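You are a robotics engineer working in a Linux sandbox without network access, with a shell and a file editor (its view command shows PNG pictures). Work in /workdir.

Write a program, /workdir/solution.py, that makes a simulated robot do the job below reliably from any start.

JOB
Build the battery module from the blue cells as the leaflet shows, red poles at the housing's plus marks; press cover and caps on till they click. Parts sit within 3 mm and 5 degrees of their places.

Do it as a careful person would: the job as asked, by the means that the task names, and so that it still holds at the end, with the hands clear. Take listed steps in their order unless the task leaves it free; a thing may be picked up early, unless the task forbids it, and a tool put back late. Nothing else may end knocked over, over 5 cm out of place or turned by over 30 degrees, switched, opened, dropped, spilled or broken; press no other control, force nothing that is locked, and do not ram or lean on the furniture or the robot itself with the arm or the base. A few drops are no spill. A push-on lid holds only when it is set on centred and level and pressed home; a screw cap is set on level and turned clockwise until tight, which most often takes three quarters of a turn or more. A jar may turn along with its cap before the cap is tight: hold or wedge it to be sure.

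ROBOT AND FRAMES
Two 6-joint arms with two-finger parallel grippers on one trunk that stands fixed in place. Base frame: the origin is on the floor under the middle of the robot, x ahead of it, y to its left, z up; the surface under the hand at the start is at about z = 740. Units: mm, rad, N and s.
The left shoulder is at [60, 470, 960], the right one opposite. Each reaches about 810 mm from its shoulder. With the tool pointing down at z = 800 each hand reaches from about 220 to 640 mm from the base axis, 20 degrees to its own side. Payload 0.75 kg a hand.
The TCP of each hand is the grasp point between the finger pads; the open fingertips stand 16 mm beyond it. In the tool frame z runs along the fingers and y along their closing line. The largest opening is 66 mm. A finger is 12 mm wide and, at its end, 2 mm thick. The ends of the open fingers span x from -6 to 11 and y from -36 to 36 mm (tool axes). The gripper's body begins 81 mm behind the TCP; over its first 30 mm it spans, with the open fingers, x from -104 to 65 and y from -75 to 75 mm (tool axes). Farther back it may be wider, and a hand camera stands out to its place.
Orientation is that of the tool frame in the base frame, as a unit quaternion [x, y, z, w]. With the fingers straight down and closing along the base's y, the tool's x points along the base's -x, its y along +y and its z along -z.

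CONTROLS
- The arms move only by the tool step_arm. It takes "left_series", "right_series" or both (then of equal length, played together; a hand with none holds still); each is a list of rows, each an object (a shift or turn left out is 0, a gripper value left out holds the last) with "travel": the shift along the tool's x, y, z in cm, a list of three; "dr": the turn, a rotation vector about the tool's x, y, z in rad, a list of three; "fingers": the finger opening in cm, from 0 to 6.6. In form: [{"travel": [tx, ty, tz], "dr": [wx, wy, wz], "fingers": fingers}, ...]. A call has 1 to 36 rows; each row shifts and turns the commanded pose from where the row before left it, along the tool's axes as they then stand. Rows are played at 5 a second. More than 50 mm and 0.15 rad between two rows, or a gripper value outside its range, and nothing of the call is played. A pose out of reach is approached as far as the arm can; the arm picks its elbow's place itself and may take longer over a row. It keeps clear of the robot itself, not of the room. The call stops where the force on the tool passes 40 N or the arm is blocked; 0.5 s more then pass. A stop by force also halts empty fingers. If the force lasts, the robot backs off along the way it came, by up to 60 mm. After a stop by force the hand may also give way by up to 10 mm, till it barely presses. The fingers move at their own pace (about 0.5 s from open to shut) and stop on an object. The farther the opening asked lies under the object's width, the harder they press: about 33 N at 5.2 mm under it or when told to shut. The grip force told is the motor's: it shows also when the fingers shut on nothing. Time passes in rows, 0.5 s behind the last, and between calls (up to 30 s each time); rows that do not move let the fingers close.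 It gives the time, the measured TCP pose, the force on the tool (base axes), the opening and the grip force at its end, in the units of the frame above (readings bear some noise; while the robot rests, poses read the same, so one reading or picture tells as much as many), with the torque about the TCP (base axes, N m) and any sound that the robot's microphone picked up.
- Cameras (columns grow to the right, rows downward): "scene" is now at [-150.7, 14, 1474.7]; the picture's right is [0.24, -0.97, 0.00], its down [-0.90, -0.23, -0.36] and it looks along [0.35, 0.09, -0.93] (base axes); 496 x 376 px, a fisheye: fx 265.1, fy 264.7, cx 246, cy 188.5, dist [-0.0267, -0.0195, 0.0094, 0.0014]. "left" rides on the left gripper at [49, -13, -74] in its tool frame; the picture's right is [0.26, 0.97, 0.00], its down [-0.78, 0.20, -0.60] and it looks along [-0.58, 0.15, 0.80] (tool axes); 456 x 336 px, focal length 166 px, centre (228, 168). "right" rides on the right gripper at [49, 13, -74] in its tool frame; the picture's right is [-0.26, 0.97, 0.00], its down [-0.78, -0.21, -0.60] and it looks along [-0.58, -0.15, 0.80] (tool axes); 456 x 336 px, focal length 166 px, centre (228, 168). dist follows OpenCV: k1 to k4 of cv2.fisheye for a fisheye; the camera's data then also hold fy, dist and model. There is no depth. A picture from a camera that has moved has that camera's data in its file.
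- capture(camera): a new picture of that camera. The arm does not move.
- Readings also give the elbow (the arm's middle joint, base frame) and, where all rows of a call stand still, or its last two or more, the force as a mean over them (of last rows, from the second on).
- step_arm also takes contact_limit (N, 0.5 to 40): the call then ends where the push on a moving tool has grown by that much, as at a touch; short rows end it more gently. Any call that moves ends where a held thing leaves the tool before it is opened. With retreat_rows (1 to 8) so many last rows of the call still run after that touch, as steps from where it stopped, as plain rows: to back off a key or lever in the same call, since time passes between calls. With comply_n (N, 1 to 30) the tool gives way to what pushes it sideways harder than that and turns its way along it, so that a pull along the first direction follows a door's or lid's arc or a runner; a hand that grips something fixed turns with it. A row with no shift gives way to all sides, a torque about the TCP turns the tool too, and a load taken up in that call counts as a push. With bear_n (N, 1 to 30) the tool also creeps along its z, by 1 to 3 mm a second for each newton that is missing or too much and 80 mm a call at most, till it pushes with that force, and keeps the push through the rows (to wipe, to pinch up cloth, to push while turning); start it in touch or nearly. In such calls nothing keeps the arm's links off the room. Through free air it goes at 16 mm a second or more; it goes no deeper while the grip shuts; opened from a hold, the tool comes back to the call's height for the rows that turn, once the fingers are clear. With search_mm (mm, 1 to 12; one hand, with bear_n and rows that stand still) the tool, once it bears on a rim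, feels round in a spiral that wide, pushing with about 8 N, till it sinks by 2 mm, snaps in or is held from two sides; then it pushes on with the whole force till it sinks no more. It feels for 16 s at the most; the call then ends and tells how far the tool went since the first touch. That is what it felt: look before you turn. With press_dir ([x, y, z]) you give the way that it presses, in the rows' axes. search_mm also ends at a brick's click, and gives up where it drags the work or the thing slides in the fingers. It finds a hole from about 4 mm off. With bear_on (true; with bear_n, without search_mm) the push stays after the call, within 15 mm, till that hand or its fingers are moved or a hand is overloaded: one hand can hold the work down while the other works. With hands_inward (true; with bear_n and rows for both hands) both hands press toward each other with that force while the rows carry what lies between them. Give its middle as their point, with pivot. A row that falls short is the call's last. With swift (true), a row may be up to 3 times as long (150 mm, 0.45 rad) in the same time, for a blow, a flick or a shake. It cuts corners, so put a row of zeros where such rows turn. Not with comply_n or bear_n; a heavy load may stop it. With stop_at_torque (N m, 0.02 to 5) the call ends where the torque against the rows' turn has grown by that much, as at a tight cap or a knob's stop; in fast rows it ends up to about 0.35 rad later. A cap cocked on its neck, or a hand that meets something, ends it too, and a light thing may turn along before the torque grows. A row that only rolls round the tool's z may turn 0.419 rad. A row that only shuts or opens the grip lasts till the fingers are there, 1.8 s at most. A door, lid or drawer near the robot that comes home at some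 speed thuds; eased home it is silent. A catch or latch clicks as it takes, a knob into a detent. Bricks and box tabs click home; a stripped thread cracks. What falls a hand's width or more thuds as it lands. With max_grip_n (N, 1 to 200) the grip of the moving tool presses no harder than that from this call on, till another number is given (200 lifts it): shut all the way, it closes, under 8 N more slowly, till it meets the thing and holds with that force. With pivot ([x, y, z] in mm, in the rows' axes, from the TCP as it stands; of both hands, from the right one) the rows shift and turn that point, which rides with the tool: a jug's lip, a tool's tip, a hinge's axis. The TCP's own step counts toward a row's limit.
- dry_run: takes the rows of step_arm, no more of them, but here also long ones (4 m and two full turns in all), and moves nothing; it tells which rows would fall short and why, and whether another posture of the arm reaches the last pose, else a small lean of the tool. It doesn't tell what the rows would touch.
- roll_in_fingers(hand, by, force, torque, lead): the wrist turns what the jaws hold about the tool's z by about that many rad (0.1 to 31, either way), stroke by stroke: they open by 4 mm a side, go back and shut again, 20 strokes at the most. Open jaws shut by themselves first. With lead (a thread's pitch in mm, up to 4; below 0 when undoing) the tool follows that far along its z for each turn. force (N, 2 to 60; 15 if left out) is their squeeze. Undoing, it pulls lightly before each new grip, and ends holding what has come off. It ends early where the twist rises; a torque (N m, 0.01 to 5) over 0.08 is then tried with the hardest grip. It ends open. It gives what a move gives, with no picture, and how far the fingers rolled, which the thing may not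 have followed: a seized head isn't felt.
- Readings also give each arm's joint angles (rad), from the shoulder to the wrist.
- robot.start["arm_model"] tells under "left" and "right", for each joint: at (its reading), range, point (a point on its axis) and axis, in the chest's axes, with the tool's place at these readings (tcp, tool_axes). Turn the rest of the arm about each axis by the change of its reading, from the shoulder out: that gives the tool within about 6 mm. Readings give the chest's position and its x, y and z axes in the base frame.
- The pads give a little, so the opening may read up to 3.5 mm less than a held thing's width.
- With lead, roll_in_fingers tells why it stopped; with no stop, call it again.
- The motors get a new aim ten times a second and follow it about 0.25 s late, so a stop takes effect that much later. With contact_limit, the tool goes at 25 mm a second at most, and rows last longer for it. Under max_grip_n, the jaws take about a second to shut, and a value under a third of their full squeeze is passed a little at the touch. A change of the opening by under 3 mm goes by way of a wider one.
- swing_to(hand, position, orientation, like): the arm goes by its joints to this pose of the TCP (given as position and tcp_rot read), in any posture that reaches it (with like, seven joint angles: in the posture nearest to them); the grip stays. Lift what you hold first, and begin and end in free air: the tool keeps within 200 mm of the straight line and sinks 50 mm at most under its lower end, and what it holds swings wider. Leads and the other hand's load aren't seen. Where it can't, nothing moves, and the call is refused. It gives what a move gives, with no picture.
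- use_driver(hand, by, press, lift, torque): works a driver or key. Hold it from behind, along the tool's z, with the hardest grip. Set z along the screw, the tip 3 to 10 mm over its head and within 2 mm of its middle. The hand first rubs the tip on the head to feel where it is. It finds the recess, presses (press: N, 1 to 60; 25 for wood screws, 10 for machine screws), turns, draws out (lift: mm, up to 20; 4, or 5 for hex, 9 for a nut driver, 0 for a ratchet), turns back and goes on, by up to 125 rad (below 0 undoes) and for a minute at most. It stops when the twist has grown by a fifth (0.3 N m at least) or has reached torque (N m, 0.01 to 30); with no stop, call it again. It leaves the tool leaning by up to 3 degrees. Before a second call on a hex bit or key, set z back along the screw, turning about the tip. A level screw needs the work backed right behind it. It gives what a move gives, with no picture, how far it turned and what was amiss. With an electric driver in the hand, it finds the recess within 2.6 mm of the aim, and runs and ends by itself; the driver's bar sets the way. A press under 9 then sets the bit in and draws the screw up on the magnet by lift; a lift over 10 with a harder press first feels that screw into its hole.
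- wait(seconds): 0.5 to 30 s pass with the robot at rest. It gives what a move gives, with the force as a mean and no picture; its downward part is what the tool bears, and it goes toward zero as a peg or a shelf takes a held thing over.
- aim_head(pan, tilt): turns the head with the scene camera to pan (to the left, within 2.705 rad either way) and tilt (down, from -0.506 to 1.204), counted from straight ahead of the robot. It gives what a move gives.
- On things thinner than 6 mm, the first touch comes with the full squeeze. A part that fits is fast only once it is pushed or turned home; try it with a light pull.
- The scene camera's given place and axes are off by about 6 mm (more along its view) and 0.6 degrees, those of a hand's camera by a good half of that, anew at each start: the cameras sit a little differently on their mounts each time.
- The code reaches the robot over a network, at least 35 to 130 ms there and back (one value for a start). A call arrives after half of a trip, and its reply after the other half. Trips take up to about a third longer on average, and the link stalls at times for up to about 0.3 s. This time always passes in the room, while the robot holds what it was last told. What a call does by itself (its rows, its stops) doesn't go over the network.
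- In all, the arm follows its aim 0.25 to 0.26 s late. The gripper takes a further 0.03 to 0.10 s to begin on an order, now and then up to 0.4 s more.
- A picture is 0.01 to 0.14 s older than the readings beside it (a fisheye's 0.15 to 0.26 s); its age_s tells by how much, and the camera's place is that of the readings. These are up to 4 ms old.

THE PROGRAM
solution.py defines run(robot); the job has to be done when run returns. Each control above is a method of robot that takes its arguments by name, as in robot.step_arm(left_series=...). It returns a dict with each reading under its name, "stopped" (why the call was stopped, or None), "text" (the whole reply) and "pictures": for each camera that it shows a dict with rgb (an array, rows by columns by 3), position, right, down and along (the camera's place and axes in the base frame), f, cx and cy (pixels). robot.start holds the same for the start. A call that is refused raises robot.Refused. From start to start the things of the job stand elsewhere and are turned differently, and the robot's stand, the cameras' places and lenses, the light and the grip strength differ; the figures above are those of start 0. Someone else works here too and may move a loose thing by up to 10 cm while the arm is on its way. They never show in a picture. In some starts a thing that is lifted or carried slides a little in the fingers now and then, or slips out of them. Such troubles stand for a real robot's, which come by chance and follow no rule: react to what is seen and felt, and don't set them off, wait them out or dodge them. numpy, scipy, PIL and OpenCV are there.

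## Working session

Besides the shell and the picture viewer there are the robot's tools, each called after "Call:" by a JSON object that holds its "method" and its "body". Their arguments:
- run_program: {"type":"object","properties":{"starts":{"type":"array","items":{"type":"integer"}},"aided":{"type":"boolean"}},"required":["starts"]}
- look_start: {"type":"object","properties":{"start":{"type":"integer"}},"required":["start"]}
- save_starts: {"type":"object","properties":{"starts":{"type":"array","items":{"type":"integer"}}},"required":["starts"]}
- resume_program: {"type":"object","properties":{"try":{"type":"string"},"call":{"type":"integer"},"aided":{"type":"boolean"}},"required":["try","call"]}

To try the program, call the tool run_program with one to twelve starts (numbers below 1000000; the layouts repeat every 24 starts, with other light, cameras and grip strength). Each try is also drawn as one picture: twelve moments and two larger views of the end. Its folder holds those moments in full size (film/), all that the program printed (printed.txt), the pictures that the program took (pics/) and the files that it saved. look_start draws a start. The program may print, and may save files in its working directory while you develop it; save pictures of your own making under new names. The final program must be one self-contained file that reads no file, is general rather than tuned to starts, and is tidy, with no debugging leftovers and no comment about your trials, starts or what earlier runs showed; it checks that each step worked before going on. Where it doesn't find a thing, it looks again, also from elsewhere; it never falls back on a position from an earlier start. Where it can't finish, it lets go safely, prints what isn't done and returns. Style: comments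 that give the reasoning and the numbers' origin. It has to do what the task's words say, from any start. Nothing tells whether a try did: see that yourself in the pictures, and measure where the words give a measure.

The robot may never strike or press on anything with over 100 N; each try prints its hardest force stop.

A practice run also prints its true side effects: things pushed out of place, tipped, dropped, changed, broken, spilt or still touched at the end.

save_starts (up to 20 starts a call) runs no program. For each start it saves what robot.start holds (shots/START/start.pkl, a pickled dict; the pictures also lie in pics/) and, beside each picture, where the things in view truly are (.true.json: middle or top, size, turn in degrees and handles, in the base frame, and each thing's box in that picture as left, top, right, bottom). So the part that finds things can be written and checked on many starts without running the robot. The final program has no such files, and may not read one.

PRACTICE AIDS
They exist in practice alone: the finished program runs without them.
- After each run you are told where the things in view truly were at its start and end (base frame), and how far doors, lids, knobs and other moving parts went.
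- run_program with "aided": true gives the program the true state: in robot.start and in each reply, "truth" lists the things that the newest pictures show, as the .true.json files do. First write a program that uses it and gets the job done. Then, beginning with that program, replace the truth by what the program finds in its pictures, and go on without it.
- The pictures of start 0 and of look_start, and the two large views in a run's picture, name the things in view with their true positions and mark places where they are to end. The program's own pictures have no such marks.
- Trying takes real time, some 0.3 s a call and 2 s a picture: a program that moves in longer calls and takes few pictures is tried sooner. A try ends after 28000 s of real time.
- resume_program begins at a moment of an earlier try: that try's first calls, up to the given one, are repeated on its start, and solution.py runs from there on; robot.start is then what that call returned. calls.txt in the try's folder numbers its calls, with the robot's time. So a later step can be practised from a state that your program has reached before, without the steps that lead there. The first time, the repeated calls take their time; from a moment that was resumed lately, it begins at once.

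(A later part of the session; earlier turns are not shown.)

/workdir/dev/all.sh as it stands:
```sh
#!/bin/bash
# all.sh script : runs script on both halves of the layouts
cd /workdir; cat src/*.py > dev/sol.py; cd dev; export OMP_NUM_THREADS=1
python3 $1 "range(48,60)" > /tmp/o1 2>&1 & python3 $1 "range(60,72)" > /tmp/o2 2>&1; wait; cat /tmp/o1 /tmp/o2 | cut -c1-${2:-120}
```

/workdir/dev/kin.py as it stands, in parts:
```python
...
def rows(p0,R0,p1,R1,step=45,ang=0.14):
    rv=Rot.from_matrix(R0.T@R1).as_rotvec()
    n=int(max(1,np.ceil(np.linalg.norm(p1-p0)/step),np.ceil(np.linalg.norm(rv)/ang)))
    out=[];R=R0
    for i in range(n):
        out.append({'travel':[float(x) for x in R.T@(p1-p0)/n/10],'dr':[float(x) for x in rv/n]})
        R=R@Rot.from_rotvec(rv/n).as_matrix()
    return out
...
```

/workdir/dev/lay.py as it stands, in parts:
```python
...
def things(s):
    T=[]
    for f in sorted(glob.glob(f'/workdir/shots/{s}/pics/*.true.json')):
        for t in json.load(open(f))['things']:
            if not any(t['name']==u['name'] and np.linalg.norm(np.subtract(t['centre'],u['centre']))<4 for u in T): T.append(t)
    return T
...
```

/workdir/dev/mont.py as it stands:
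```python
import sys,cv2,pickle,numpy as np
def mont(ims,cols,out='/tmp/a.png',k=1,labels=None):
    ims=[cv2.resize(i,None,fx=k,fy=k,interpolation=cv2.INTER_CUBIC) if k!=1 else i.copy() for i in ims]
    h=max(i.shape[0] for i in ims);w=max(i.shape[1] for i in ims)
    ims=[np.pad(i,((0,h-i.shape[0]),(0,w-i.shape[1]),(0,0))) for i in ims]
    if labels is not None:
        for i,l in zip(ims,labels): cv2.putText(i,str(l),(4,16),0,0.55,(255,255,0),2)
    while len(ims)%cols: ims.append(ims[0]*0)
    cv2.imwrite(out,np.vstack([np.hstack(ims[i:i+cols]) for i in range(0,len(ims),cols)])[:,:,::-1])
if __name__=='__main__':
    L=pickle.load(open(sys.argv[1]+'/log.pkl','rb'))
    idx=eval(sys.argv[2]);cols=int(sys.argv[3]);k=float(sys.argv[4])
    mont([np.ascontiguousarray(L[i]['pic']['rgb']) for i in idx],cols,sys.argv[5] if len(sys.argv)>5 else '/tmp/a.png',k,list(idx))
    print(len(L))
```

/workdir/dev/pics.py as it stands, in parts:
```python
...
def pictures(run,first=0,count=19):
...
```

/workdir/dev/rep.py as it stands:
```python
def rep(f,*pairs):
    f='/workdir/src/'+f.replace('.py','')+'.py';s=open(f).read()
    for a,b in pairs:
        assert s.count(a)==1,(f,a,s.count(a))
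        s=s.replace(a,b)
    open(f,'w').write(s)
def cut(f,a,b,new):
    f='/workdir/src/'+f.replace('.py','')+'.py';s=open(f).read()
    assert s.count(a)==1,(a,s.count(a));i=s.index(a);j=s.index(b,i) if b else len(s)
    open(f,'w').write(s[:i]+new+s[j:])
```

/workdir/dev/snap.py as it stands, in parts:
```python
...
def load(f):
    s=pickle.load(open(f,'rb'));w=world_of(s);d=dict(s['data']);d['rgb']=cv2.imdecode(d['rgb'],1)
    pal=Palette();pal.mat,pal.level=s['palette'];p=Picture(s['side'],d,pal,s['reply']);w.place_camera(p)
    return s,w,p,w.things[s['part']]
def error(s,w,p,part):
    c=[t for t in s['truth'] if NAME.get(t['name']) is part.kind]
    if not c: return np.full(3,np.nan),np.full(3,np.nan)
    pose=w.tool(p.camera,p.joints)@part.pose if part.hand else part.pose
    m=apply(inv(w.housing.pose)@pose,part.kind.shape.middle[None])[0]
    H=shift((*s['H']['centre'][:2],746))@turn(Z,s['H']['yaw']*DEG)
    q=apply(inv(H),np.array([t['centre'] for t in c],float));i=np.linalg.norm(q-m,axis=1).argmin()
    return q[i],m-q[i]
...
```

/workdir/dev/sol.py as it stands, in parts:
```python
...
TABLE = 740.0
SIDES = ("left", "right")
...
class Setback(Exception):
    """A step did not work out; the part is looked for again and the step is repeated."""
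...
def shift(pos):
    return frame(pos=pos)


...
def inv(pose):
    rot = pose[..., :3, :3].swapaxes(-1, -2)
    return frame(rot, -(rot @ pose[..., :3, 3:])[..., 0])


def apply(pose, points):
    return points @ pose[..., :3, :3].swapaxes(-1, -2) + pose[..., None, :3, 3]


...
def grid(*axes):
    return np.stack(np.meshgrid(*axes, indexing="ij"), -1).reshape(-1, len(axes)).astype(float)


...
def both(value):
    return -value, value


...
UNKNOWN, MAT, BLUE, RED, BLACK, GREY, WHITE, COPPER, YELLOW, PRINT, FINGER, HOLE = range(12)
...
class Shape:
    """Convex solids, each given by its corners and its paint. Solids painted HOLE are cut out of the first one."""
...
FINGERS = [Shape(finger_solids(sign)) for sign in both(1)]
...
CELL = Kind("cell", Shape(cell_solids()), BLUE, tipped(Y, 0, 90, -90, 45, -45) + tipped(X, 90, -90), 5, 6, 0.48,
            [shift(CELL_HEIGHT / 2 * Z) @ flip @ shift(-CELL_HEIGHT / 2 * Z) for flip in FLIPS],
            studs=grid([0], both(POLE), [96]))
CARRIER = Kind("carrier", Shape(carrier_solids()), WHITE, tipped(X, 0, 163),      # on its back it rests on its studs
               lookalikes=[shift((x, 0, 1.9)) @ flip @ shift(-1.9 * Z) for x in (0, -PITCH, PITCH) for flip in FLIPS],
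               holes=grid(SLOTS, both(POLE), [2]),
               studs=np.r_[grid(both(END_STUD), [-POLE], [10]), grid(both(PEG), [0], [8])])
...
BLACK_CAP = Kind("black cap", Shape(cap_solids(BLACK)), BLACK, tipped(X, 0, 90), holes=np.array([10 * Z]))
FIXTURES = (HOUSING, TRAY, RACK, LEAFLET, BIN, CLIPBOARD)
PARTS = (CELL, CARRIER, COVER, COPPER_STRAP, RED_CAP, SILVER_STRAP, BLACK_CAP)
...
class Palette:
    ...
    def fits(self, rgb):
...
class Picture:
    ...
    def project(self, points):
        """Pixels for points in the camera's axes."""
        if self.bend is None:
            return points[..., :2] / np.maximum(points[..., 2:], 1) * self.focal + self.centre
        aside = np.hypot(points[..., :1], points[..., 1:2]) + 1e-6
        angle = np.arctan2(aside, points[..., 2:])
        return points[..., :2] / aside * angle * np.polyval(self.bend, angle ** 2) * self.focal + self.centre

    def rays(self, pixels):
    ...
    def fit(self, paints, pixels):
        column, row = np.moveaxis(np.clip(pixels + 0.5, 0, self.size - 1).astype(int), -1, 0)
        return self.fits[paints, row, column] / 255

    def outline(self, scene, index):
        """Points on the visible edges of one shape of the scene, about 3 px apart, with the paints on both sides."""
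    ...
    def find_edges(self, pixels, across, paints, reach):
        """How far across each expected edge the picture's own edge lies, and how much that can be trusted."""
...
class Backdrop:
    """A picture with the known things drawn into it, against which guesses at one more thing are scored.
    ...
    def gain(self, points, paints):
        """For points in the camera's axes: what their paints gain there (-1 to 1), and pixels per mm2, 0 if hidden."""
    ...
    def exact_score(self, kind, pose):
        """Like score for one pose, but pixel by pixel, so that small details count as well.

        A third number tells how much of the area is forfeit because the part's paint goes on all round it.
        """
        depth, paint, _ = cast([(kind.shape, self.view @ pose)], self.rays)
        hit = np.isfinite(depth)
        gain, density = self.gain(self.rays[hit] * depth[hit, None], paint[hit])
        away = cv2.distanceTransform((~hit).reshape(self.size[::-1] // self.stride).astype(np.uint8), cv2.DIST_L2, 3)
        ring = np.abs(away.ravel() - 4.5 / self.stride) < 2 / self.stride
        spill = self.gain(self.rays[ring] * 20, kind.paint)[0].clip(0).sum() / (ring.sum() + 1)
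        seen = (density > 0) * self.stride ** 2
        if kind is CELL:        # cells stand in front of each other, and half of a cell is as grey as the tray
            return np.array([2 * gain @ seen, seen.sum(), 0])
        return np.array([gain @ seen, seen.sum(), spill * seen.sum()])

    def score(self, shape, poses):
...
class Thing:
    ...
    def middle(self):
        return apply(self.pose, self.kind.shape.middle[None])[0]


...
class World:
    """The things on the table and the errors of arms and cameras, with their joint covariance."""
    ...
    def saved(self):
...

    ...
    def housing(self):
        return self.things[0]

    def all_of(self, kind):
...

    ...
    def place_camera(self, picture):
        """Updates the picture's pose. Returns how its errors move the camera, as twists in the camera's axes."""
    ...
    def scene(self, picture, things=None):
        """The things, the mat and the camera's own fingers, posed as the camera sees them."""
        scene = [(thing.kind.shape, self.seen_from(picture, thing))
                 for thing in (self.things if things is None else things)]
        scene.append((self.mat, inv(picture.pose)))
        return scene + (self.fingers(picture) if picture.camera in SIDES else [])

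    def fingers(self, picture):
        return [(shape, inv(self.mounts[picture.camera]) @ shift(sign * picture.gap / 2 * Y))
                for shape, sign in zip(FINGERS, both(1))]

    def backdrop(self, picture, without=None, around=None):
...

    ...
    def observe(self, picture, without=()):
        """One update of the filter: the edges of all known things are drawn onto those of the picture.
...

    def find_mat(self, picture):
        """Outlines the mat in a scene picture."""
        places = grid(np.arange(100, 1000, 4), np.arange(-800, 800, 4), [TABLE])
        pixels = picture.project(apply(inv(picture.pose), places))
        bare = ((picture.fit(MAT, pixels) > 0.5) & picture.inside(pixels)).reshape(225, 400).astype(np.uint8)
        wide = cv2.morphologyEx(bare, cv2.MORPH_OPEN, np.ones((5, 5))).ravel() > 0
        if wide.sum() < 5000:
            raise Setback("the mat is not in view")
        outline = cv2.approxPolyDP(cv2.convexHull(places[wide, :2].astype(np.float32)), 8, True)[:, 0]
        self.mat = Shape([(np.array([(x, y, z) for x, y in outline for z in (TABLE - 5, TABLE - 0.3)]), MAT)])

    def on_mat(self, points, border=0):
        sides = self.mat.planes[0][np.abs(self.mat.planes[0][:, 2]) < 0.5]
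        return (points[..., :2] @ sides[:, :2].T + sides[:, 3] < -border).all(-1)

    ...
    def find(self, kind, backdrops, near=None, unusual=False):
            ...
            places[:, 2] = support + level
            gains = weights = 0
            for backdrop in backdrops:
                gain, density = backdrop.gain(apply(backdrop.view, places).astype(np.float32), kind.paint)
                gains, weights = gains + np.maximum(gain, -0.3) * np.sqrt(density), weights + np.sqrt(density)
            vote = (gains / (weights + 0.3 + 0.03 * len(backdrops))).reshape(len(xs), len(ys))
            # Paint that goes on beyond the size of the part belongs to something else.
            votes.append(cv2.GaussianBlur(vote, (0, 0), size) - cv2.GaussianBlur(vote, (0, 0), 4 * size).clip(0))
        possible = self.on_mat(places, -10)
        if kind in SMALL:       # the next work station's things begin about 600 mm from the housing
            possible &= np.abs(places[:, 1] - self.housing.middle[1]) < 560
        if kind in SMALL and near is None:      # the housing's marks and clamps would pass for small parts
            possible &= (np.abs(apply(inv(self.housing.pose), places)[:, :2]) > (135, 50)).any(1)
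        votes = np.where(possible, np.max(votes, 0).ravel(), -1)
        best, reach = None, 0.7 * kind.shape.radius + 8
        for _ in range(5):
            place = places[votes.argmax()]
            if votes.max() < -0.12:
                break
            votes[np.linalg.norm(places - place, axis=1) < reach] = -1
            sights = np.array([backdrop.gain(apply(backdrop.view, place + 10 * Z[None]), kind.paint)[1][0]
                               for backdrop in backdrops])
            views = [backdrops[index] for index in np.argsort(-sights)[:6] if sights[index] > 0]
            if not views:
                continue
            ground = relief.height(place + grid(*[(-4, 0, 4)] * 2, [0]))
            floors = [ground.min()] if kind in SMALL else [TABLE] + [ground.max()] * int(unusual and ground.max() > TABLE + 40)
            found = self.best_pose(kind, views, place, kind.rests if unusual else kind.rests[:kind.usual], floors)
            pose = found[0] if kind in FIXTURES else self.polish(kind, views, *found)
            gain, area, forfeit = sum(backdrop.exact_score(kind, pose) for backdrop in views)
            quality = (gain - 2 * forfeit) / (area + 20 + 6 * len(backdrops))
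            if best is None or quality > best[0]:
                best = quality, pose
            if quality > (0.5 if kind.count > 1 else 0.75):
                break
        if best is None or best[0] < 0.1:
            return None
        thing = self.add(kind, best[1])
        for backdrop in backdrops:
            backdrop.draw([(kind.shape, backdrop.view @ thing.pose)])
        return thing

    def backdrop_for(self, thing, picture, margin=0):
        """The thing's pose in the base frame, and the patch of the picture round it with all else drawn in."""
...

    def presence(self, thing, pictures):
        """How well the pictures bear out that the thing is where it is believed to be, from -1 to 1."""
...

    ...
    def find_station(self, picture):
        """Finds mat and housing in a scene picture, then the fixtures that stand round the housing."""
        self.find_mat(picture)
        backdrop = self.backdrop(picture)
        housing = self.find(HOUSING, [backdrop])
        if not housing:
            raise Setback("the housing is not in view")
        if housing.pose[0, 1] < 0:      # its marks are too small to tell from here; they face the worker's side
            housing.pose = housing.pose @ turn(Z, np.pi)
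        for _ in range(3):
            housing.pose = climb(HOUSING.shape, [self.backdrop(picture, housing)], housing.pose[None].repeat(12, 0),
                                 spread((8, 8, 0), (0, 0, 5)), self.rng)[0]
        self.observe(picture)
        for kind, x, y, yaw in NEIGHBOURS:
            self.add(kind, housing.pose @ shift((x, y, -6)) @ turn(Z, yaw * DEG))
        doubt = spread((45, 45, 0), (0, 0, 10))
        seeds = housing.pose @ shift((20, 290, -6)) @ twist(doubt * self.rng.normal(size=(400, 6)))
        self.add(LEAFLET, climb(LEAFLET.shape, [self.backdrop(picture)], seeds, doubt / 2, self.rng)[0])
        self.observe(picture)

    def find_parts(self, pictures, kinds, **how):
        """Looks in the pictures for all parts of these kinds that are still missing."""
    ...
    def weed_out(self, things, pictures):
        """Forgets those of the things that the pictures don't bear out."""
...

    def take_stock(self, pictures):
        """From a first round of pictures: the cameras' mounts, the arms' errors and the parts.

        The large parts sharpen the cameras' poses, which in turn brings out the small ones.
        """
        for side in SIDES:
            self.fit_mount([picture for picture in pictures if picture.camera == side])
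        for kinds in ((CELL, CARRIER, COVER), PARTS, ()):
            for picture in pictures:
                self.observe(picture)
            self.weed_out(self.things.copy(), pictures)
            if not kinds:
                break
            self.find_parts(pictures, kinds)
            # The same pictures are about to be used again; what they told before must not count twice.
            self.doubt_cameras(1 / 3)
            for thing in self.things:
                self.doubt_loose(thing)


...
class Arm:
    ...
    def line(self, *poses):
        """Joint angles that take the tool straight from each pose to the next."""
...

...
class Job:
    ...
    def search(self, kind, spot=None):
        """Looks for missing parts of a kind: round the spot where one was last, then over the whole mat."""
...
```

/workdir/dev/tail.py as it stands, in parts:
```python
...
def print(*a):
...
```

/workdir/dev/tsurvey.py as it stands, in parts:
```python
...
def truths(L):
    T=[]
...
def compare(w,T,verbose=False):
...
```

View /tmp/m1.png

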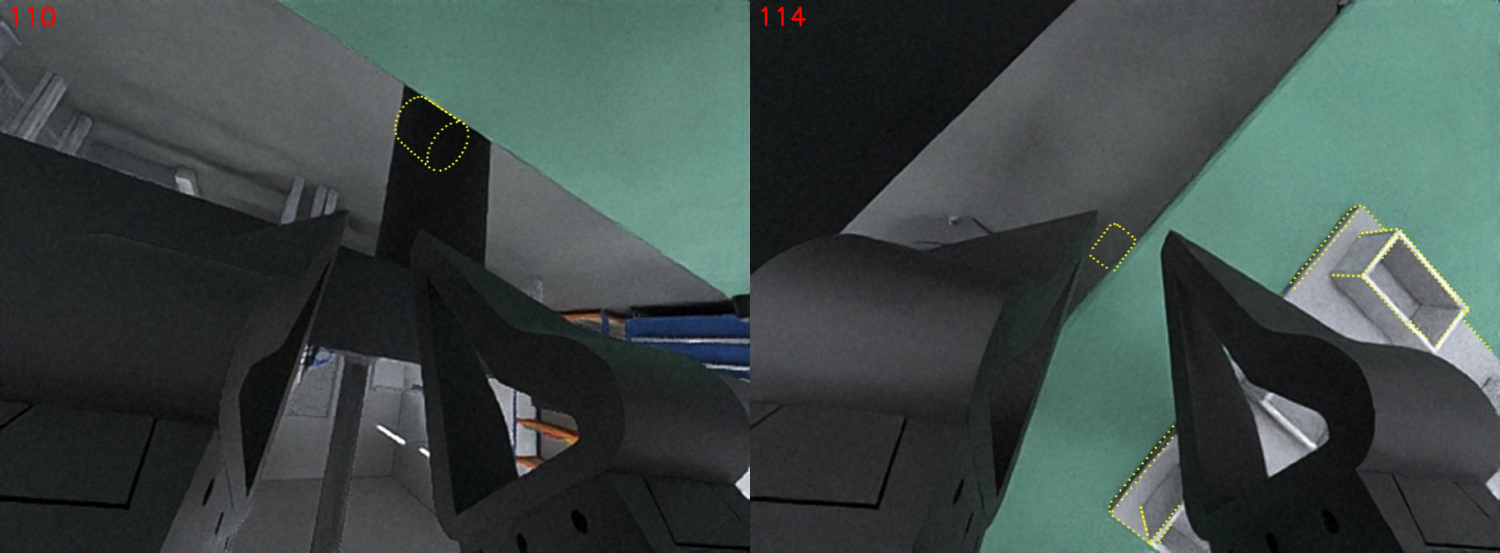

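View /tmp/m2.png

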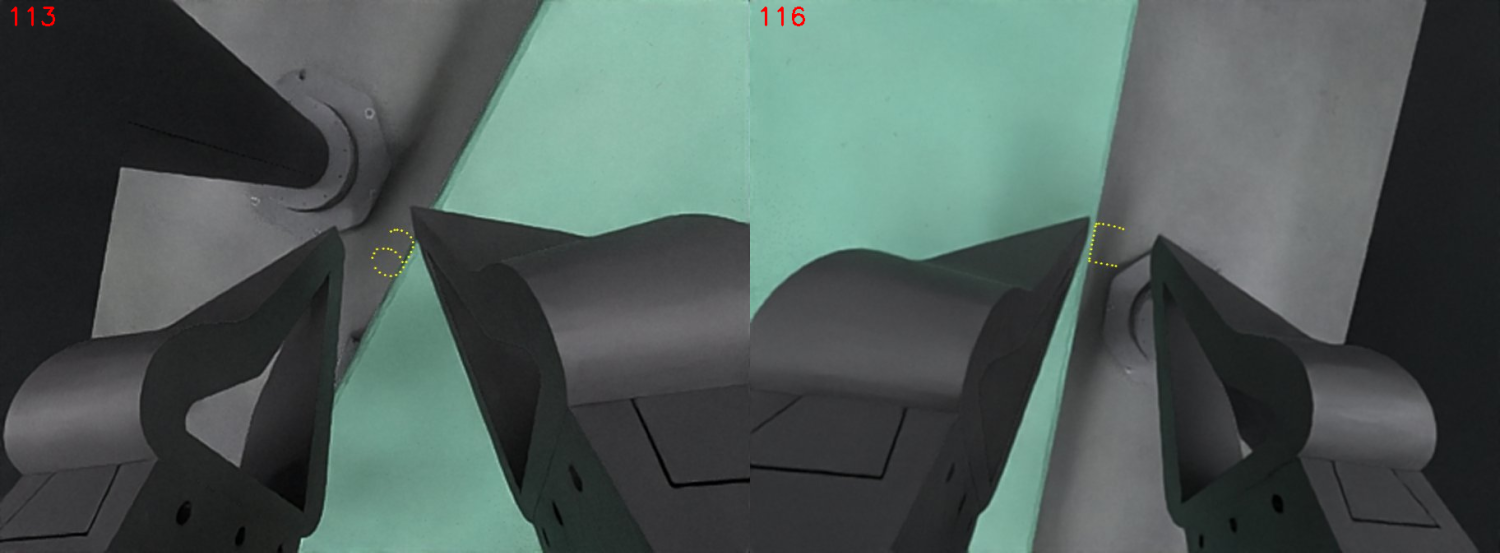

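View /tmp/m.png

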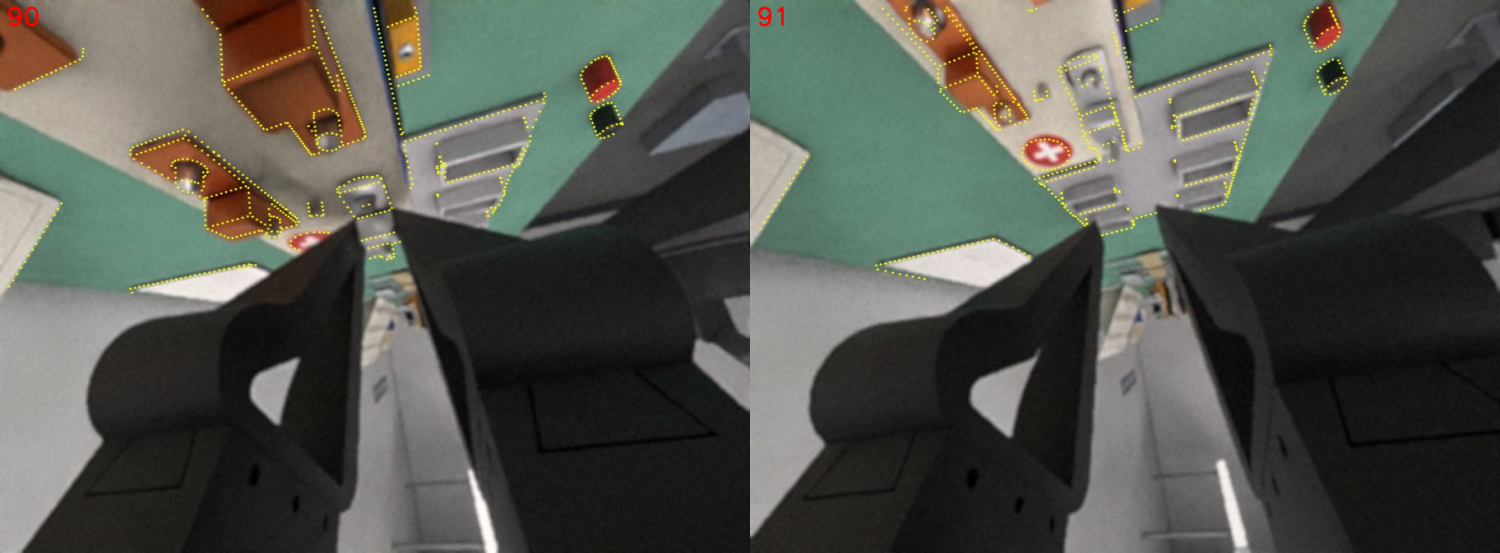

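```bash
cd /workdir; cat dev/pics.py; cat dev/tlook.py; for d in runs/01[89]_*; do grep -E "look#.*silver" $d/trace.txt | python3 -c "
import sys,re
o=[]
for l in sys.stdin:
    m=re.search(r'look#(\d+).*held=(\w).*ok=(\w)\w+ pres (\S+) agree (\S+).*?true \[(.*?)\]',l)
    if m and float(m[6].split()[2])>95: o.append(f\"{'h' if m[2]=='T' else 'R'}{m[1]}:{m[5].split('/')[0][1:]}{'!' if m[3]=='F' else ''}\")
print('$d'[5:],' '.join(o[:14]))"; done
```

```text
import json,glob,re,ast
from snap import *
def postures(run):
    out={'left':[],'right':[]};side=gap=None
    for l in open(f'/workdir/runs/{run}/trace.txt'):
        m=re.match(r'\s+(?:call|CALL)#\d+ t\d+ (\w) .*?gap([\d.]+)',l)
        if m: side,gap={'l':'left','r':'right'}[m[1]],float(m[2])
        m=re.search(r' at (\[.*?\]) aim',l)
        if m: out[side].append((np.array(ast.literal_eval(m[1])),gap))
    return out
def pictures(run,first=0,count=19):
    P=postures(run);pal={c:Palette() for c in('scene','left','right')};out=[]
    cams={s:shift(SHOULDER[s])@chain(np.array([q for q,_ in P[s]]))[-1]@MOUNTS[s] for s in SIDES}
    fs=[f for f in sorted(glob.glob(f'/workdir/runs/{run}/pics/*.png'),key=lambda f:int(f.split('/')[-1].split('_')[0])) if '/000_' not in f]
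    for f in fs[first:first+count]:
        d=json.load(open(f[:-3]+'json'));d['rgb']=np.ascontiguousarray(cv2.imread(f)[...,::-1]);c=f[:-4].split('_')[-1];r=None
        if c in SIDES:
            e=np.linalg.norm(cams[c][:,:3,3]-d['position'],axis=1)+200*np.linalg.norm(cams[c][:,:3,2]-d['along'],axis=1)+200*np.linalg.norm(cams[c][:,:3,0]-d['right'],axis=1)
            q,gap=P[c][e.argmin()];s=-1 if c=='left' else 1
            r={c+'_joint angles':np.insert(q*np.array([s,1,1,s,1,s]),2,0),c+'_finger_gap':gap}
        out.append(Picture(c,d,pal[c],r))
    return out
import sys,time
from snap import *
# offline: every saved look again with World.measure; prints the ones that fail or are far off
fs=[f for pat in sys.argv[1].split(',') for f in sorted(glob.glob(f'/workdir/runs/{pat}/snap*.pkl'))][::int(sys.argv[2]) if len(sys.argv)>2 else 1]
R=[]
for f in fs:
    s,w,p,part=load(f);e0=error(s,w,p,part)[1];seen=[];ob=w.observe
    w.observe=lambda p:(seen.append(ob(p)),seen[-1])[1]
    t=time.time();ok=w.measure(part,p);q,e=error(s,w,p,part);pr=w.presence(part,[p])
    R.append((part.kind.name,bool(part.hand),ok,e,time.time()-t))
    if not ok or np.abs(e).max()>3 or len(seen)>1: print(f[-15:-4],part.kind.name,part.hand,ok,'e0',e0,'e',e,'ag',np.array([a.get(part,-1) for a in seen])*10,'pr %.2f'%pr,flush=True)
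for k in sorted({r[:2] for r in R}):
    E=np.array([r[3] for r in R if r[:2]==k and r[2] and np.abs(r[3]).max()<6]);print(k,len(E),'mean',E.mean(0),'sd',E.std(0))
print('time',np.mean([r[4] for r in R]))
018_start120 h73:.84 h74:.67 R75:.59 h78:.84 h79:.75 R80:.71
018_start121 h77:.77 h78:.66 R79:.72 h87:.78 h88:.78 h89:.71 h90:.74 R91:.62
018_start122 h89:.77 h90:.45 R91:.68 h94:.82 h95:.59 R96:.79
018_start123 h87:.70 h88:.70 R89:.70 h92:.74 h93:.72 R94:.83
018_start128 
018_start131 h93:.75 h94:.86 R95:.74 h98:.80 h99:.63 R100:.78
018_start133 h76:.66 h77:.59 h78:.80 h79:.55 R80:.77 h83:.65 h84:.73 R85:.56
018_start134 
018_start135 h88:.60 h89:.59 R90:.74 h93:.68 h94:.78 R95:.79
018_start136 h85:.66 h86:.53 R87:.63 h90:.72 h91:.61 R92:.71
018_start141 h95:.78 h96:.73 R97:.73 h104:.82 h105:.76 R106:.87
018_start143 
019_start148 h73:.69 h74:.48 R75:.77 h78:.83 h79:.55 R80:.75
019_start149 h89:.82 h90:.57 R91:.20! h98:.67 h99:.64 h100:.79 h101:.58 h102:.46 h103:.51 h104:.53 h105:.46 h106:.48 h107:.49 h112:.75
019_start150 h83:.76 h84:.66 R85:.76 h88:.88 h89:.63 R90:.59
019_start151 h85:.47 h86:.67 R87:.78 h90:.74 h91:.55 R92:.60
019_start152 h77:.81 h78:.43 R79:.81 h82:.73 h83:.87 R84:.64
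019_start153 h91:.77 h92:.72 R93:.80 h96:.71 h97:.55 R98:.59
019_start154 h97:.70 h98:.55 R99:.76 h102:.80 h103:.89 R104:.87
019_start155 h95:.33! h100:.77 h101:.46 R102:.86 h105:.81 h106:.73 R107:.75
019_start156 h83:.75 h84:.42! h89:.70 h90:.62 R91:.81 h94:.80 h95:.71 R96:.76
019_start157 h91:.55 h92:.57 R93:.80 h96:.67 h97:.77 h98:.71 h99:.77 h100:.68 h101:.79 h102:.76 h103:.49 R104:.74
019_start158 h98:.75 h99:.69 R100:.83 h103:.77 h104:.77 R105:.79
019_start167 h90:.81 h91:.85 R92:.75 h95:.58 h96:.95 R97:.88
```

```bash
cd /workdir/dev; cat > t18.py <<'EOF'
from snap import *
from mont import mont
import sys
ims=[]
for a in sys.argv[1:]:
    run,n=a.split(':');s,w,p,part=load(f'/workdir/runs/{run}/snap{int(n):03d}.pkl')
    st=w.saved()
    for rep in range(3):
        ag=w.observe(p);print(a,'agree',round(ag.get(part,-1),2),'others',[round(v,2) for t,v in ag.items() if t is not part][:9],error(s,w,p,part)[1])
    sc=w.scene(p);i=w.things.index(part);P,ac,pa=p.outline(sc,i);px=p.project(apply(sc[i][1],P));off,tr=p.find_edges(px,ac,pa,2)
    k=8;c=px.mean(0).astype(int);lo=np.clip(c-40,0,p.size-80);im=cv2.resize(p.rgb[lo[1]:lo[1]+80,lo[0]:lo[0]+80],None,fx=k,fy=k,interpolation=cv2.INTER_CUBIC)
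    for u,o,t,n_ in zip(px,off,tr,ac):
        f=lambda v:tuple(np.round((v-lo+.5)*k-.5).astype(int))
        cv2.circle(im,f(u),3,(0,255,0) if t>.2 and abs(o)<1 else (255,0,0) if t<=.2 else (0,0,255),-1);cv2.line(im,f(u),f(u+o*n_),(255,255,0),1)
    print('  low trust',np.mean(tr<=.2).round(2),'far',np.mean((tr>.2)&(abs(off)>=1)).round(2))
    ims.append(im)
mont(ims,3,'/tmp/m.png',k=.75)
EOF
OMP_NUM_THREADS=1 python3 t18.py 019_start149:91 019_start155:95 019_start156:84
```

```text
019_start149:91 agree 0.22 others [np.float64(0.28), np.float64(0.79), np.float64(0.7), np.float64(1.0), np.float64(0.1), np.float64(0.47), np.float64(0.88), np.float64(0.66), np.float64(0.79)] [-0.6  1.1  0.8]
019_start149:91 agree 0.64 others [np.float64(0.31), np.float64(0.81), np.float64(0.72), np.float64(1.0), np.float64(0.08), np.float64(0.47), np.float64(0.95), np.float64(0.67), np.float64(0.79)] [ 0.8 -0.1  1.1]
019_start149:91 agree 0.69 others [np.float64(0.27), np.float64(0.79), np.float64(0.72), np.float64(1.0), np.float64(0.07), np.float64(0.44), np.float64(0.91), np.float64(0.68), np.float64(0.79)] [ 1.1 -0.2  1.6]
  low trust 0.11 far 0.21
019_start155:95 agree 0.31 others [np.float64(0.45), np.float64(0.79), np.float64(0.9), np.float64(0.5), np.float64(0.56), np.float64(0.96), np.float64(0.47), np.float64(0.88), np.float64(0.85)] [-0.3 -0.3 -0.1]
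019_start155:95 agree 0.41 others [np.float64(0.48), np.float64(0.79), np.float64(0.9), np.float64(0.44), np.float64(0.97), np.float64(0.44), np.float64(0.9), np.float64(0.86), np.float64(0.97)] [-0.2 -0.3 -0. ]
019_start155:95 agree 0.42 others [np.float64(0.49), np.float64(0.79), np.float64(0.9), np.float64(0.56), np.float64(0.97), np.float64(0.47), np.float64(0.9), np.float64(0.87), np.float64(0.93)] [-0.1 -0.4 -0. ]
  low trust 0.53 far 0.11
019_start156:84 agree 0.44 others [np.float64(0.72), np.float64(0.93), np.float64(0.67), np.float64(0.68), np.float64(0.92), np.float64(0.91), np.float64(0.82), np.float64(0.2), np.float64(0.93)] [0.1 0.1 0.4]
019_start156:84 agree 0.42 others [np.float64(0.76), np.float64(0.93), np.float64(0.62), np.float64(0.7), np.float64(0.92), np.float64(0.87), np.float64(0.83), np.float64(0.2), np.float64(0.93)] [-0.   0.   0.6]
019_start156:84 agree 0.43 others [np.float64(0.74), np.float64(0.93), np.float64(0.72), np.float64(0.92), np.float64(0.87), np.float64(0.83), np.float64(0.2), np.float64(0.93), np.float64(0.93)] [-0.1  0.   0.7]
  low trust 0.48 far 0.1
```

View /tmp/m.png

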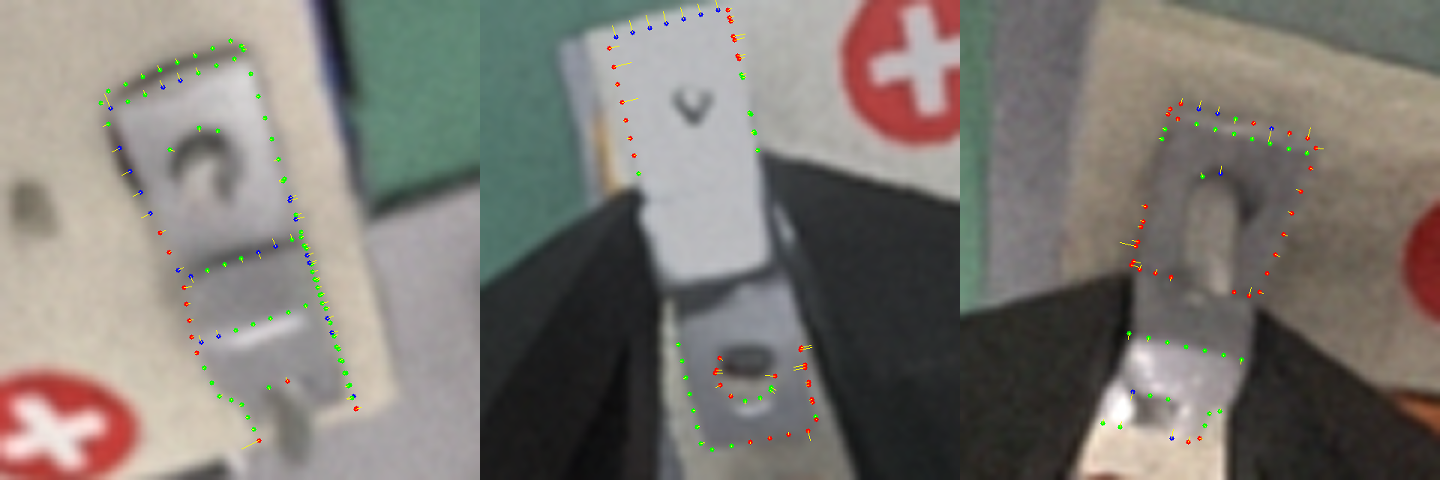

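```bash
cd /workdir/dev; cat > t19.py <<'EOF'
from pics import *
import sys,sol,time
src=open('sol.py').read()
_f=World.find
def survey(run,verbose=True):
    ps=pictures(run);w=World();w.find_station(ps[0]);w.take_stock(ps);return w,ps
if __name__=='__main__':
  _es=Backdrop.exact_score;_bp=World.polish
  def polish(s,kind,views,*f):
      pose=_bp(s,kind,views,*f)
      if kind is BLACK_CAP:
          g,a,fo=sum(b.exact_score(kind,pose) for b in views);print('   cand',pose[:3,3],'gain %.0f area %.0f forfeit %.0f q %.2f'%(g,a,fo,(g-2*fo)/(a+20+6*19)))
      return pose
  World.polish=polish
  for run in sys.argv[1:]:
    w,ps=survey(run);H=w.housing.pose
    print(run,'mat',apply(inv(H),w.mat.solids[0][::2])[:,:2].round().tolist(),[t.middle for t in w.all_of(BLACK_CAP)])
EOF
export OMP_NUM_THREADS=1; python3 t19.py 019_start167 > /tmp/o1 2>&1 & python3 t19.py 019_start154; wait; cat /tmp/o1; grep -h "black pole" ../runs/01[01]_start58/*.txt | head -0; python3 -c "
from tsurvey import *
print([t['centre'] for t in truths(load(58)) if 'black' in t['name']])"
```

```text
   cand [449.3 147.5 740. ] gain 565 area 864 forfeit 10 q 0.55
   cand [305.3   6.8 740. ] gain 657 area 768 forfeit 83 q 0.54
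   cand [304.3 197.2 740. ] gain 591 area 804 forfeit 150 q 0.31
   cand [305.3 -17.3 740. ] gain 620 area 752 forfeit 88 q 0.50
   cand [303.7 246.7 740. ] gain 592 area 804 forfeit 134 q 0.35
019_start154 mat [[-787.0, 471.0], [-795.0, -241.0], [509.0, -236.0], [561.0, -224.0], [559.0, 276.0], [377.0, 458.0]] [array([449.6, 148. , 749.7])]
   cand [ 267.  -118.4  740. ] gain 361 area 464 forfeit 243 q -0.21
   cand [250.4 206.7 740. ] gain 458 area 756 forfeit 144 q 0.19
   cand [249.1 404.9 740. ] gain 198 area 336 forfeit 95 q 0.02
   cand [249.3 274.7 740. ] gain 232 area 348 forfeit 43 q 0.30
   cand [249.2 336.9 742.8] gain 275 area 396 forfeit 118 q 0.07
019_start167 mat [[-742.0, 465.0], [-744.0, -239.0], [308.0, -238.0], [528.0, -230.0], [544.0, -218.0], [533.0, 242.0], [353.0, 390.0], [-178.0, 472.0]] [array([251.1, 270.9, 749.8])]
[[452.0, 145.0, 750.0]]
```

```bash
cd /workdir/dev; cat > /tmp/e.py <<'EOF'
from rep import *
cut('d_world','    def find_mat(','    def on_mat(','''    def find_mat(self, pictures):
        """Outlines the mat by a vote among the pictures, in which the closer ones count more."""
        places, votes = grid(np.arange(100, 1000, 3), np.arange(-800, 800, 3), [TABLE]), 0
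        for picture in pictures:
            self.place_camera(picture)
            seen = apply(inv(picture.pose), places).astype(np.float32)
            density = Backdrop(picture, self.fingers(picture)).gain(seen, MAT)[1]
            votes = votes + density * (picture.fit(MAT, picture.project(seen)) - 0.5)
        wide = cv2.morphologyEx(np.uint8(votes > 0).reshape(300, -1), cv2.MORPH_OPEN, np.ones((9, 9))).ravel() > 0
        if wide.sum() < 9000:
            raise Setback("the mat is not in view")
        outline = cv2.approxPolyDP(cv2.convexHull(places[wide, :2].astype(np.float32)), 4, True)[:, 0]
        self.mat = Shape([(np.array([(x, y, z) for x, y in outline for z in (TABLE - 1, TABLE - 0.3)]), MAT)])

''')
rep('d_world',
('''        return scene + (self.fingers(picture) if picture.camera in SIDES else [])
''','''        return scene + self.fingers(picture)
'''),
('''                for shape, sign in zip(FINGERS, both(1))]
''','''                for shape, sign in zip(FINGERS, both(1)) if picture.camera in SIDES]
'''),
('self.find_mat(picture)','self.find_mat([picture])'),
('''            self.weed_out(self.things.copy(), pictures)
''','''            self.find_mat(pictures)     # from the head alone, the table's front face passes for 16 mm more of mat
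            self.weed_out(self.things.copy(), pictures)
'''),
('possible = self.on_mat(places, -10)','possible = self.on_mat(places)'),
('''            if best is None or quality > best[0]:
                best = quality, pose
            if quality > (0.5 if kind.count > 1 else 0.75):
                break
        if best is None or best[0] < 0.1:
            return None
''','''            if quality > best[0] and self.on_mat(apply(pose, kind.shape.middle[None]), 2)[0]:
                best = quality, pose
            if best[0] > (0.5 if kind.count > 1 else 0.75):
                break
        if best[1] is None:
            return None
'''),
('best, reach = None, 0.7','best, reach = (0.1, None), 0.7'))
EOF
PYTHONPATH=. python3 /tmp/e.py; cat ../src/*.py > sol.py; sed -i 's/\[t.middle for t in w.all_of(BLACK_CAP)\]/[(t.middle,w.presence(t,ps)) for t in w.all_of(BLACK_CAP)]/' t19.py; export OMP_NUM_THREADS=1; python3 t19.py 019_start167 > /tmp/o1 2>&1 & python3 t19.py 019_start154; wait; cat /tmp/o1
```

```text
   cand [449.6 147.9 740. ] gain 542 area 868 forfeit 11 q 0.52
   cand [ 642.6 -167.8  727.4] gain -28 area 160 forfeit 7 q -0.14
   cand [ 358.4 -556.2  740. ] gain 10 area 76 forfeit 6 q -0.01
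   cand [ 333.8 -579.5  740. ] gain 23 area 160 forfeit 14 q -0.01
   cand [ 520.7 -558.7  740. ] gain 75 area 392 forfeit 35 q 0.01
019_start154 mat [[-791.0, 471.0], [-798.0, -219.0], [195.0, -220.0], [546.0, -215.0], [542.0, 256.0], [354.0, 393.0], [-113.0, 464.0]] [(array([449.8, 147.8, 749.7]), np.float64(0.6436231485027366))]
   cand [ 268.5 -119.1  740. ] gain 176 area 472 forfeit 201 q -0.37
   cand [469.1 -97.2 740. ] gain -101 area 384 forfeit 8 q -0.23
   cand [ 816.  -302.5  740. ] gain 93 area 492 forfeit 4 q 0.14
   cand [351.6  -7.9 727.2] gain 58 area 100 forfeit 1 q 0.24
   cand [ 794.4 -247.4  740. ] gain 30 area 152 forfeit 0 q 0.11
019_start167 mat [[-745.0, 499.0], [-747.0, -218.0], [546.0, -217.0], [550.0, 80.0], [544.0, 254.0], [359.0, 378.0], [-142.0, 494.0]] []
```

```bash
cd /workdir/dev; cat > t20.py <<'EOF'
from t19 import *
from mont import mont
run=sys.argv[1];place=np.array(eval(sys.argv[2]),float);kind=eval(sys.argv[3])
w,ps=survey(run);pose=shift(place);ims=[];rows=[]
pickle.dump((w,ps),open('/tmp/t20.pkl','wb')) if 0 else None
for p in ps:
    w.place_camera(p);b=w.backdrop(p,around=(place+10*Z,30));d=b.gain(apply(b.view,place[None]+10*Z),kind.paint)[1][0]
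    if d>0: rows.append((d,p,b))
for d,p,b in sorted(rows,key=lambda r:-r[0])[:8]:
    print(p.camera,round(d,2),b.exact_score(kind,pose),p.pose[:3,3])
    c=p.project(apply(b.view,place[None]+10*Z))[0].astype(int);lo=np.clip(c-25,0,p.size-50);sl=np.s_[lo[1]:lo[1]+50,lo[0]:lo[0]+50]
    f=np.dstack([p.fits[kind.paint],p.fits[MAT],p.fits[kind.paint]*0])
    ims.append(cv2.resize(np.vstack([p.rgb[sl],f[sl]]),None,fx=4,fy=4,interpolation=cv2.INTER_NEAREST))
mont(ims,8,'/tmp/m.png',k=1)
EOF
OMP_NUM_THREADS=1 python3 t20.py 019_start167 "268.5,-119,740" BLACK_CAP
```

```text
right 0.55 [ 72.8 190.    0. ] [ 574.9 -281.4 1097.6]
right 0.34 [35.8 85.   5.2] [ 343.5 -144.6 1056.6]
right 0.2 [24.1 63.   4. ] [ 316.1 -317.8 1086.1]
left 0.17 [25.1 60.   0. ] [ 327.5  155.6 1041.7]
left 0.14 [14.1 49.   0. ] [ 295.2  331.5 1066. ]
scene 0.09 [11.8 27.   1.1] [-127.7    5.3 1510. ]
```

View /tmp/m.png

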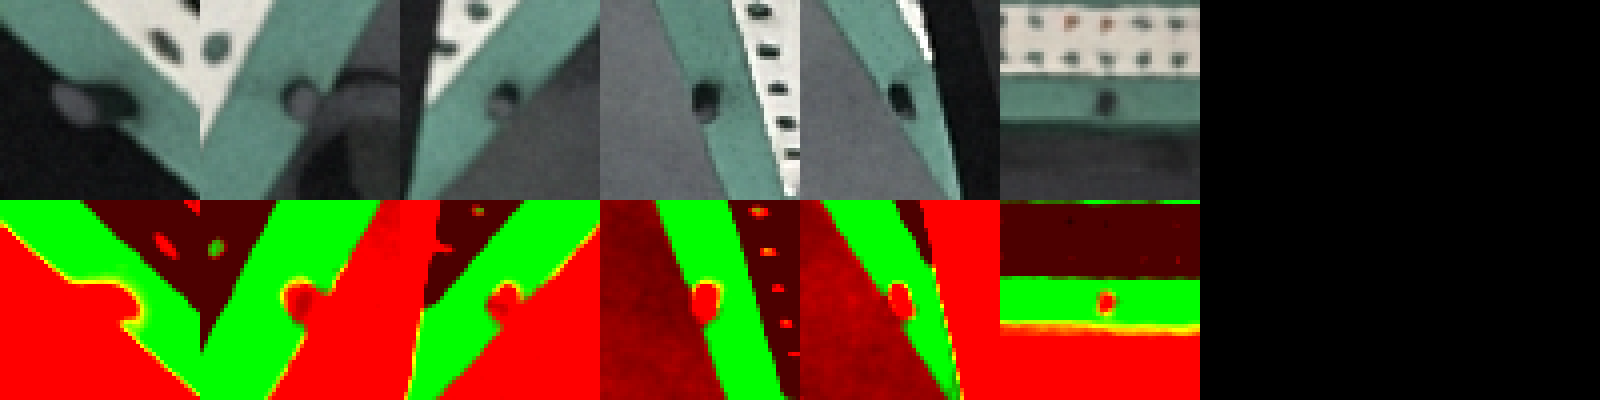

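```bash
cd /workdir/dev; cat > /tmp/e.py <<'EOF'
from rep import *
rep('c_pictures',('''        if kind is CELL:        # cells stand in front of each other, and half of a cell is as grey as the tray
            return np.array([2 * gain @ seen, seen.sum(), 0])
        return np.array([gain @ seen, seen.sum(), spill * seen.sum()])
''','''        # Beyond the mat any paint may show, so a part can't be expected to gain much there.
        area = seen @ np.where((self.coarse_paint[hit] == UNKNOWN) & (gain > 0), 0.3, 1)
        if kind is CELL:        # cells stand in front of each other, and half of a cell is as grey as the tray
            return np.array([2 * gain @ seen, area, 0])
        return np.array([gain @ seen, area, spill * area])
'''))
EOF
PYTHONPATH=. python3 /tmp/e.py; cat ../src/*.py > sol.py; python3 - <<'EOF'
s=open('t19.py').read()
s=s.replace("  World.polish=polish\n","""  World.polish=polish
  _fm=World.find_mat
  def fm(s,ps):
      _fm(s,ps);print('  mat',s.mat.solids[0][::2,:2].round().astype(int).tolist())
  World.find_mat=fm
""")
open('t19.py','w').write(s)
EOF
OMP_NUM_THREADS=1 python3 t19.py 019_start167
```

```text
  mat [[943, 799], [238, 799], [247, -476], [256, -491], [361, -494], [727, -479], [838, -305], [946, 229]]
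  mat [[973, 799], [256, 799], [262, -494], [559, -497], [733, -491], [856, -305], [970, 196]]
  mat [[973, 799], [256, 799], [262, -494], [601, -497], [733, -491], [856, -305], [970, 196]]
   cand [ 268.5 -119.1  740. ] gain 176 area 385 forfeit 128 q -0.16
   cand [469.1 -97.2 740. ] gain -101 area 384 forfeit 8 q -0.23
   cand [ 816.  -302.5  740. ] gain 93 area 492 forfeit 4 q 0.14
   cand [351.6  -7.9 727.2] gain 58 area 100 forfeit 1 q 0.24
   cand [ 794.4 -247.4  740. ] gain 30 area 152 forfeit 0 q 0.11
  mat [[973, 799], [256, 799], [262, -494], [559, -497], [733, -491], [856, -305], [970, 196]]
019_start167 mat [[-745.0, 499.0], [-747.0, -218.0], [546.0, -217.0], [550.0, 80.0], [544.0, 254.0], [359.0, 378.0], [-142.0, 494.0]] []
```

```bash
cd /workdir/dev; cat > /tmp/e.py <<'EOF'
from rep import *
rep('c_pictures',('self.rays[ring] * 20','self.rays[ring] * 100'))
EOF
PYTHONPATH=. python3 /tmp/e.py; cat ../src/*.py > sol.py; cat > tsurv2.py <<'EOF'
# replays the surveys of earlier runs and compares with the layout's truth
from pics import *
import sys,time,tsurvey,os
RUNS=[d.split('/')[-1] for d in sorted(glob.glob('/workdir/runs/0[1-9][0-9]_start*')) if int(d.split('/')[-1][:3])>=16 and os.path.exists(d+'/trace.txt')]
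a=sys.argv[1]
runs=RUNS[:len(RUNS)//2] if a=='range(48,60)' else RUNS[len(RUNS)//2:] if a=='range(60,72)' else a.split(',')
for run in runs:
    t=time.time();ps=pictures(run);w=World();w.find_station(ps[0]);w.take_stock(ps);n=len(w.things);w.find_parts(ps,PARTS,unusual=True)
    for th in w.things: th.quality=1 if th.kind in FIXTURES else w.presence(th,ps)
    late=[(t.kind.name,t.middle.round().tolist(),round(t.quality,2)) for t in w.things[n:]]
    a,out=tsurvey.compare(w,tsurvey.truths(tsurvey.load(48+int(run.split('start')[1])%24)))
    print(run,'%.0fs'%(time.time()-t),a[:5],a[-20:],'late' if late else '',late or '',*['\n    '+o for o in out],flush=True)
EOF
timeout 570 ./all.sh tsurv2.py 150
```

```text
(no output)
```

```bash
cd /workdir; pgrep -af tsurv2; cat /tmp/o1 /tmp/o2 | cut -c1-150
```

```text
016_start104 48s n=17  92 med 0.5 minq 0.57  
016_start105 45s n=17  14 med 0.7 minq 0.56   
    carrier [593.0, -257.0, 761.0] e[  0.4  -0.3 -13.7] yaw-0.1 tilt179.8/0 q0.64
016_start106 42s n=17  12 med 0.6 minq 0.56  
016_start107 57s n=17  08 med 0.5 minq 0.59  
016_start108 53s n=17  00 med 0.6 minq 0.58  
016_start109 64s n=17  00 med 0.5 minq 0.41  
018_start120 54s n=17  04 med 0.6 minq 0.52  
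018_start121 55s n=17  00 med 0.7 minq 0.45  
018_start122 36s n=17  07 med 0.5 minq 0.47  
018_start123 42s n=17  13 med 0.6 minq 0.62  
018_start128 27s n=17  98 med 0.5 minq 0.70  
018_start131 32s n=17  14 med 0.6 minq 0.56  
018_start136 50s n=17  01 med 0.5 minq 0.50  
018_start141 43s n=17  01 med 0.6 minq 0.56  
018_start143 46s n=16  09 med 0.6 minq 0.41   
    MISS copper strap [359.0, -111.0, 745.0]
019_start148 48s n=17  07 med 0.6 minq 0.65  
019_start149 48s n=17  06 med 0.5 minq 0.44  
019_start150 45s n=17  97 med 0.6 minq 0.48  
019_start151 50s n=17  08 med 0.7 minq 0.61  
019_start152 62s n=17  96 med 0.4 minq 0.59  
019_start153 41s n=17  11 med 0.8 minq 0.60  
019_start154 38s n=17  14 med 0.7 minq 0.54  
019_start155 34s n=17  07 med 0.5 minq 0.59  
019_start156 30s n=17  97 med 0.7 minq 0.54  
019_start157 33s n=17  02 med 0.4 minq 0.43  
```

```bash
cd /workdir/dev; cat > t21.py <<'EOF'
from pics import *
import sys
_p=World.polish
def polish(s,kind,bs,pose,*f):
    r=_p(s,kind,bs,pose,*f)
    if kind is CARRIER:
        print('in',pose[:3,3],pose[2,2].round(2),'out',r[:3,3],r[2,2].round(2),len(bs));print(np.array([sum(b.exact_score(kind,r@c)[0] for b in bs) for c in kind.lookalikes]))
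    return r
World.polish=polish
ps=pictures(sys.argv[1]);w=World();w.find_station(ps[0]);w.take_stock(ps)
c=w.all_of(CARRIER)[0];print(c.pose.round(2))
for p in ps:
    pose,b=w.backdrop_for(c,p,30);g=np.array([b.exact_score(CARRIER,pose@k)[0] for k in CARRIER.lookalikes])
    if g.max()>50: print(p.camera,g.round())
EOF
OMP_NUM_THREADS=1 python3 t21.py 016_start105 > /tmp/o1 2>&1 & OMP_NUM_THREADS=1 python3 tsurv2.py 019_start167,019_start158 | cut -c1-150; wait; cat /tmp/o1
```

```text
019_start167 32s n=16  09 med 0.8 minq 0.47   
    MISS copper strap [359.0, -111.0, 745.0]
019_start158 29s n=17  07 med 0.6 minq 0.51  
in [ 603.1 -257.4  740. ] 1.0 out [ 598.  -259.9  749.9] 1.0 5
[10349.9 10145.6 10141.6  9345.6  7682.5  7602.9  7602.9  7195.2  7888.3  8383.8  8383.2  8310.7]
in [ 601.4 -258.8  740. ] 1.0 out [ 597.  -260.8  756.6] -1.0 5
[10527.4 10840.5  9685.  10523.4  8131.   8142.7  7525.5  8131.   8580.1  8279.7  8559.4  8576.1]
in [433.4 643.2 740. ] 1.0 out [431.7 625.2 737.5] 0.86 4
[271.2 316.4 281.2 312.1 251.8 300.  288.1 277.8 107.8 129.  127.4 128. ]
in [433.2 628.  740. ] 1.0 out [437.3 621.5 740.2] 0.83 5
[663.7 642.4 654.9 583.4 349.1 352.6 347.8 237.3 590.2 614.3 631.3 582.9]
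in [514.5 709.1 740. ] 1.0 out [514.8 699.1 747.8] -0.98 5
[ 546.6  276.7  361.   538.2 -354.3 -351.5 -285.4 -357.6  201.1  -54.5   17.4  204.9]
[[   0.1   -1.    -0.   597.9]
 [  -1.    -0.1   -0.  -261.7]
 [   0.     0.    -1.   756.3]
 [   0.     0.     0.     1. ]]
scene [229. 211. 203. 230. 139. 132. 118. 139. 154. 146. 153. 154.]
left [374. 380. 290. 374. -17.   1.  59. -17. 138.  40. 151. 134.]
left [253. 216. 205. 249. 145. 158. 147. 145. 158. 109. 135. 157.]
left [261. 253. 187. 257. -14.  -3.  30. -17. 113. 124.  75. 113.]
left [ 119.  279.  123.  125. -250. -242. -191. -242.  115.   58.  130.  125.]
left [ 99.  64.  96.  95. -72. -68. -38. -66.  38.  24.  38.  38.]
right [455. 461. 452. 455. 174. 182. 181. 174. 356. 329. 346. 356.]
right [3627. 3751. 3502. 3627. 2978. 3035. 2690. 2978. 3373. 3257. 3346. 3373.]
right [ 819. 1189.  728.  819. -426. -383. -394. -426.  384.  113.  462.  384.]
right [1091. 1356. 1170. 1091.  944.  917. 1024.  944.  611.  551.  673.  611.]
right [2683. 2736. 2508. 2683. 2326. 2309. 2183. 2326. 2197. 2202. 2204. 2197.]
right [3549. 3817. 3097. 3549. 2401. 2443. 2303. 2401. 2443. 2345. 2467. 2443.]
right [ 174.  173.   65.  174.    4.    4.    4.    4. -109.  -98. -105. -109.]
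right [2472. 2590. 2319. 2472. 2155. 2165. 2173. 2155. 2061. 1963. 2070. 2061.]
```

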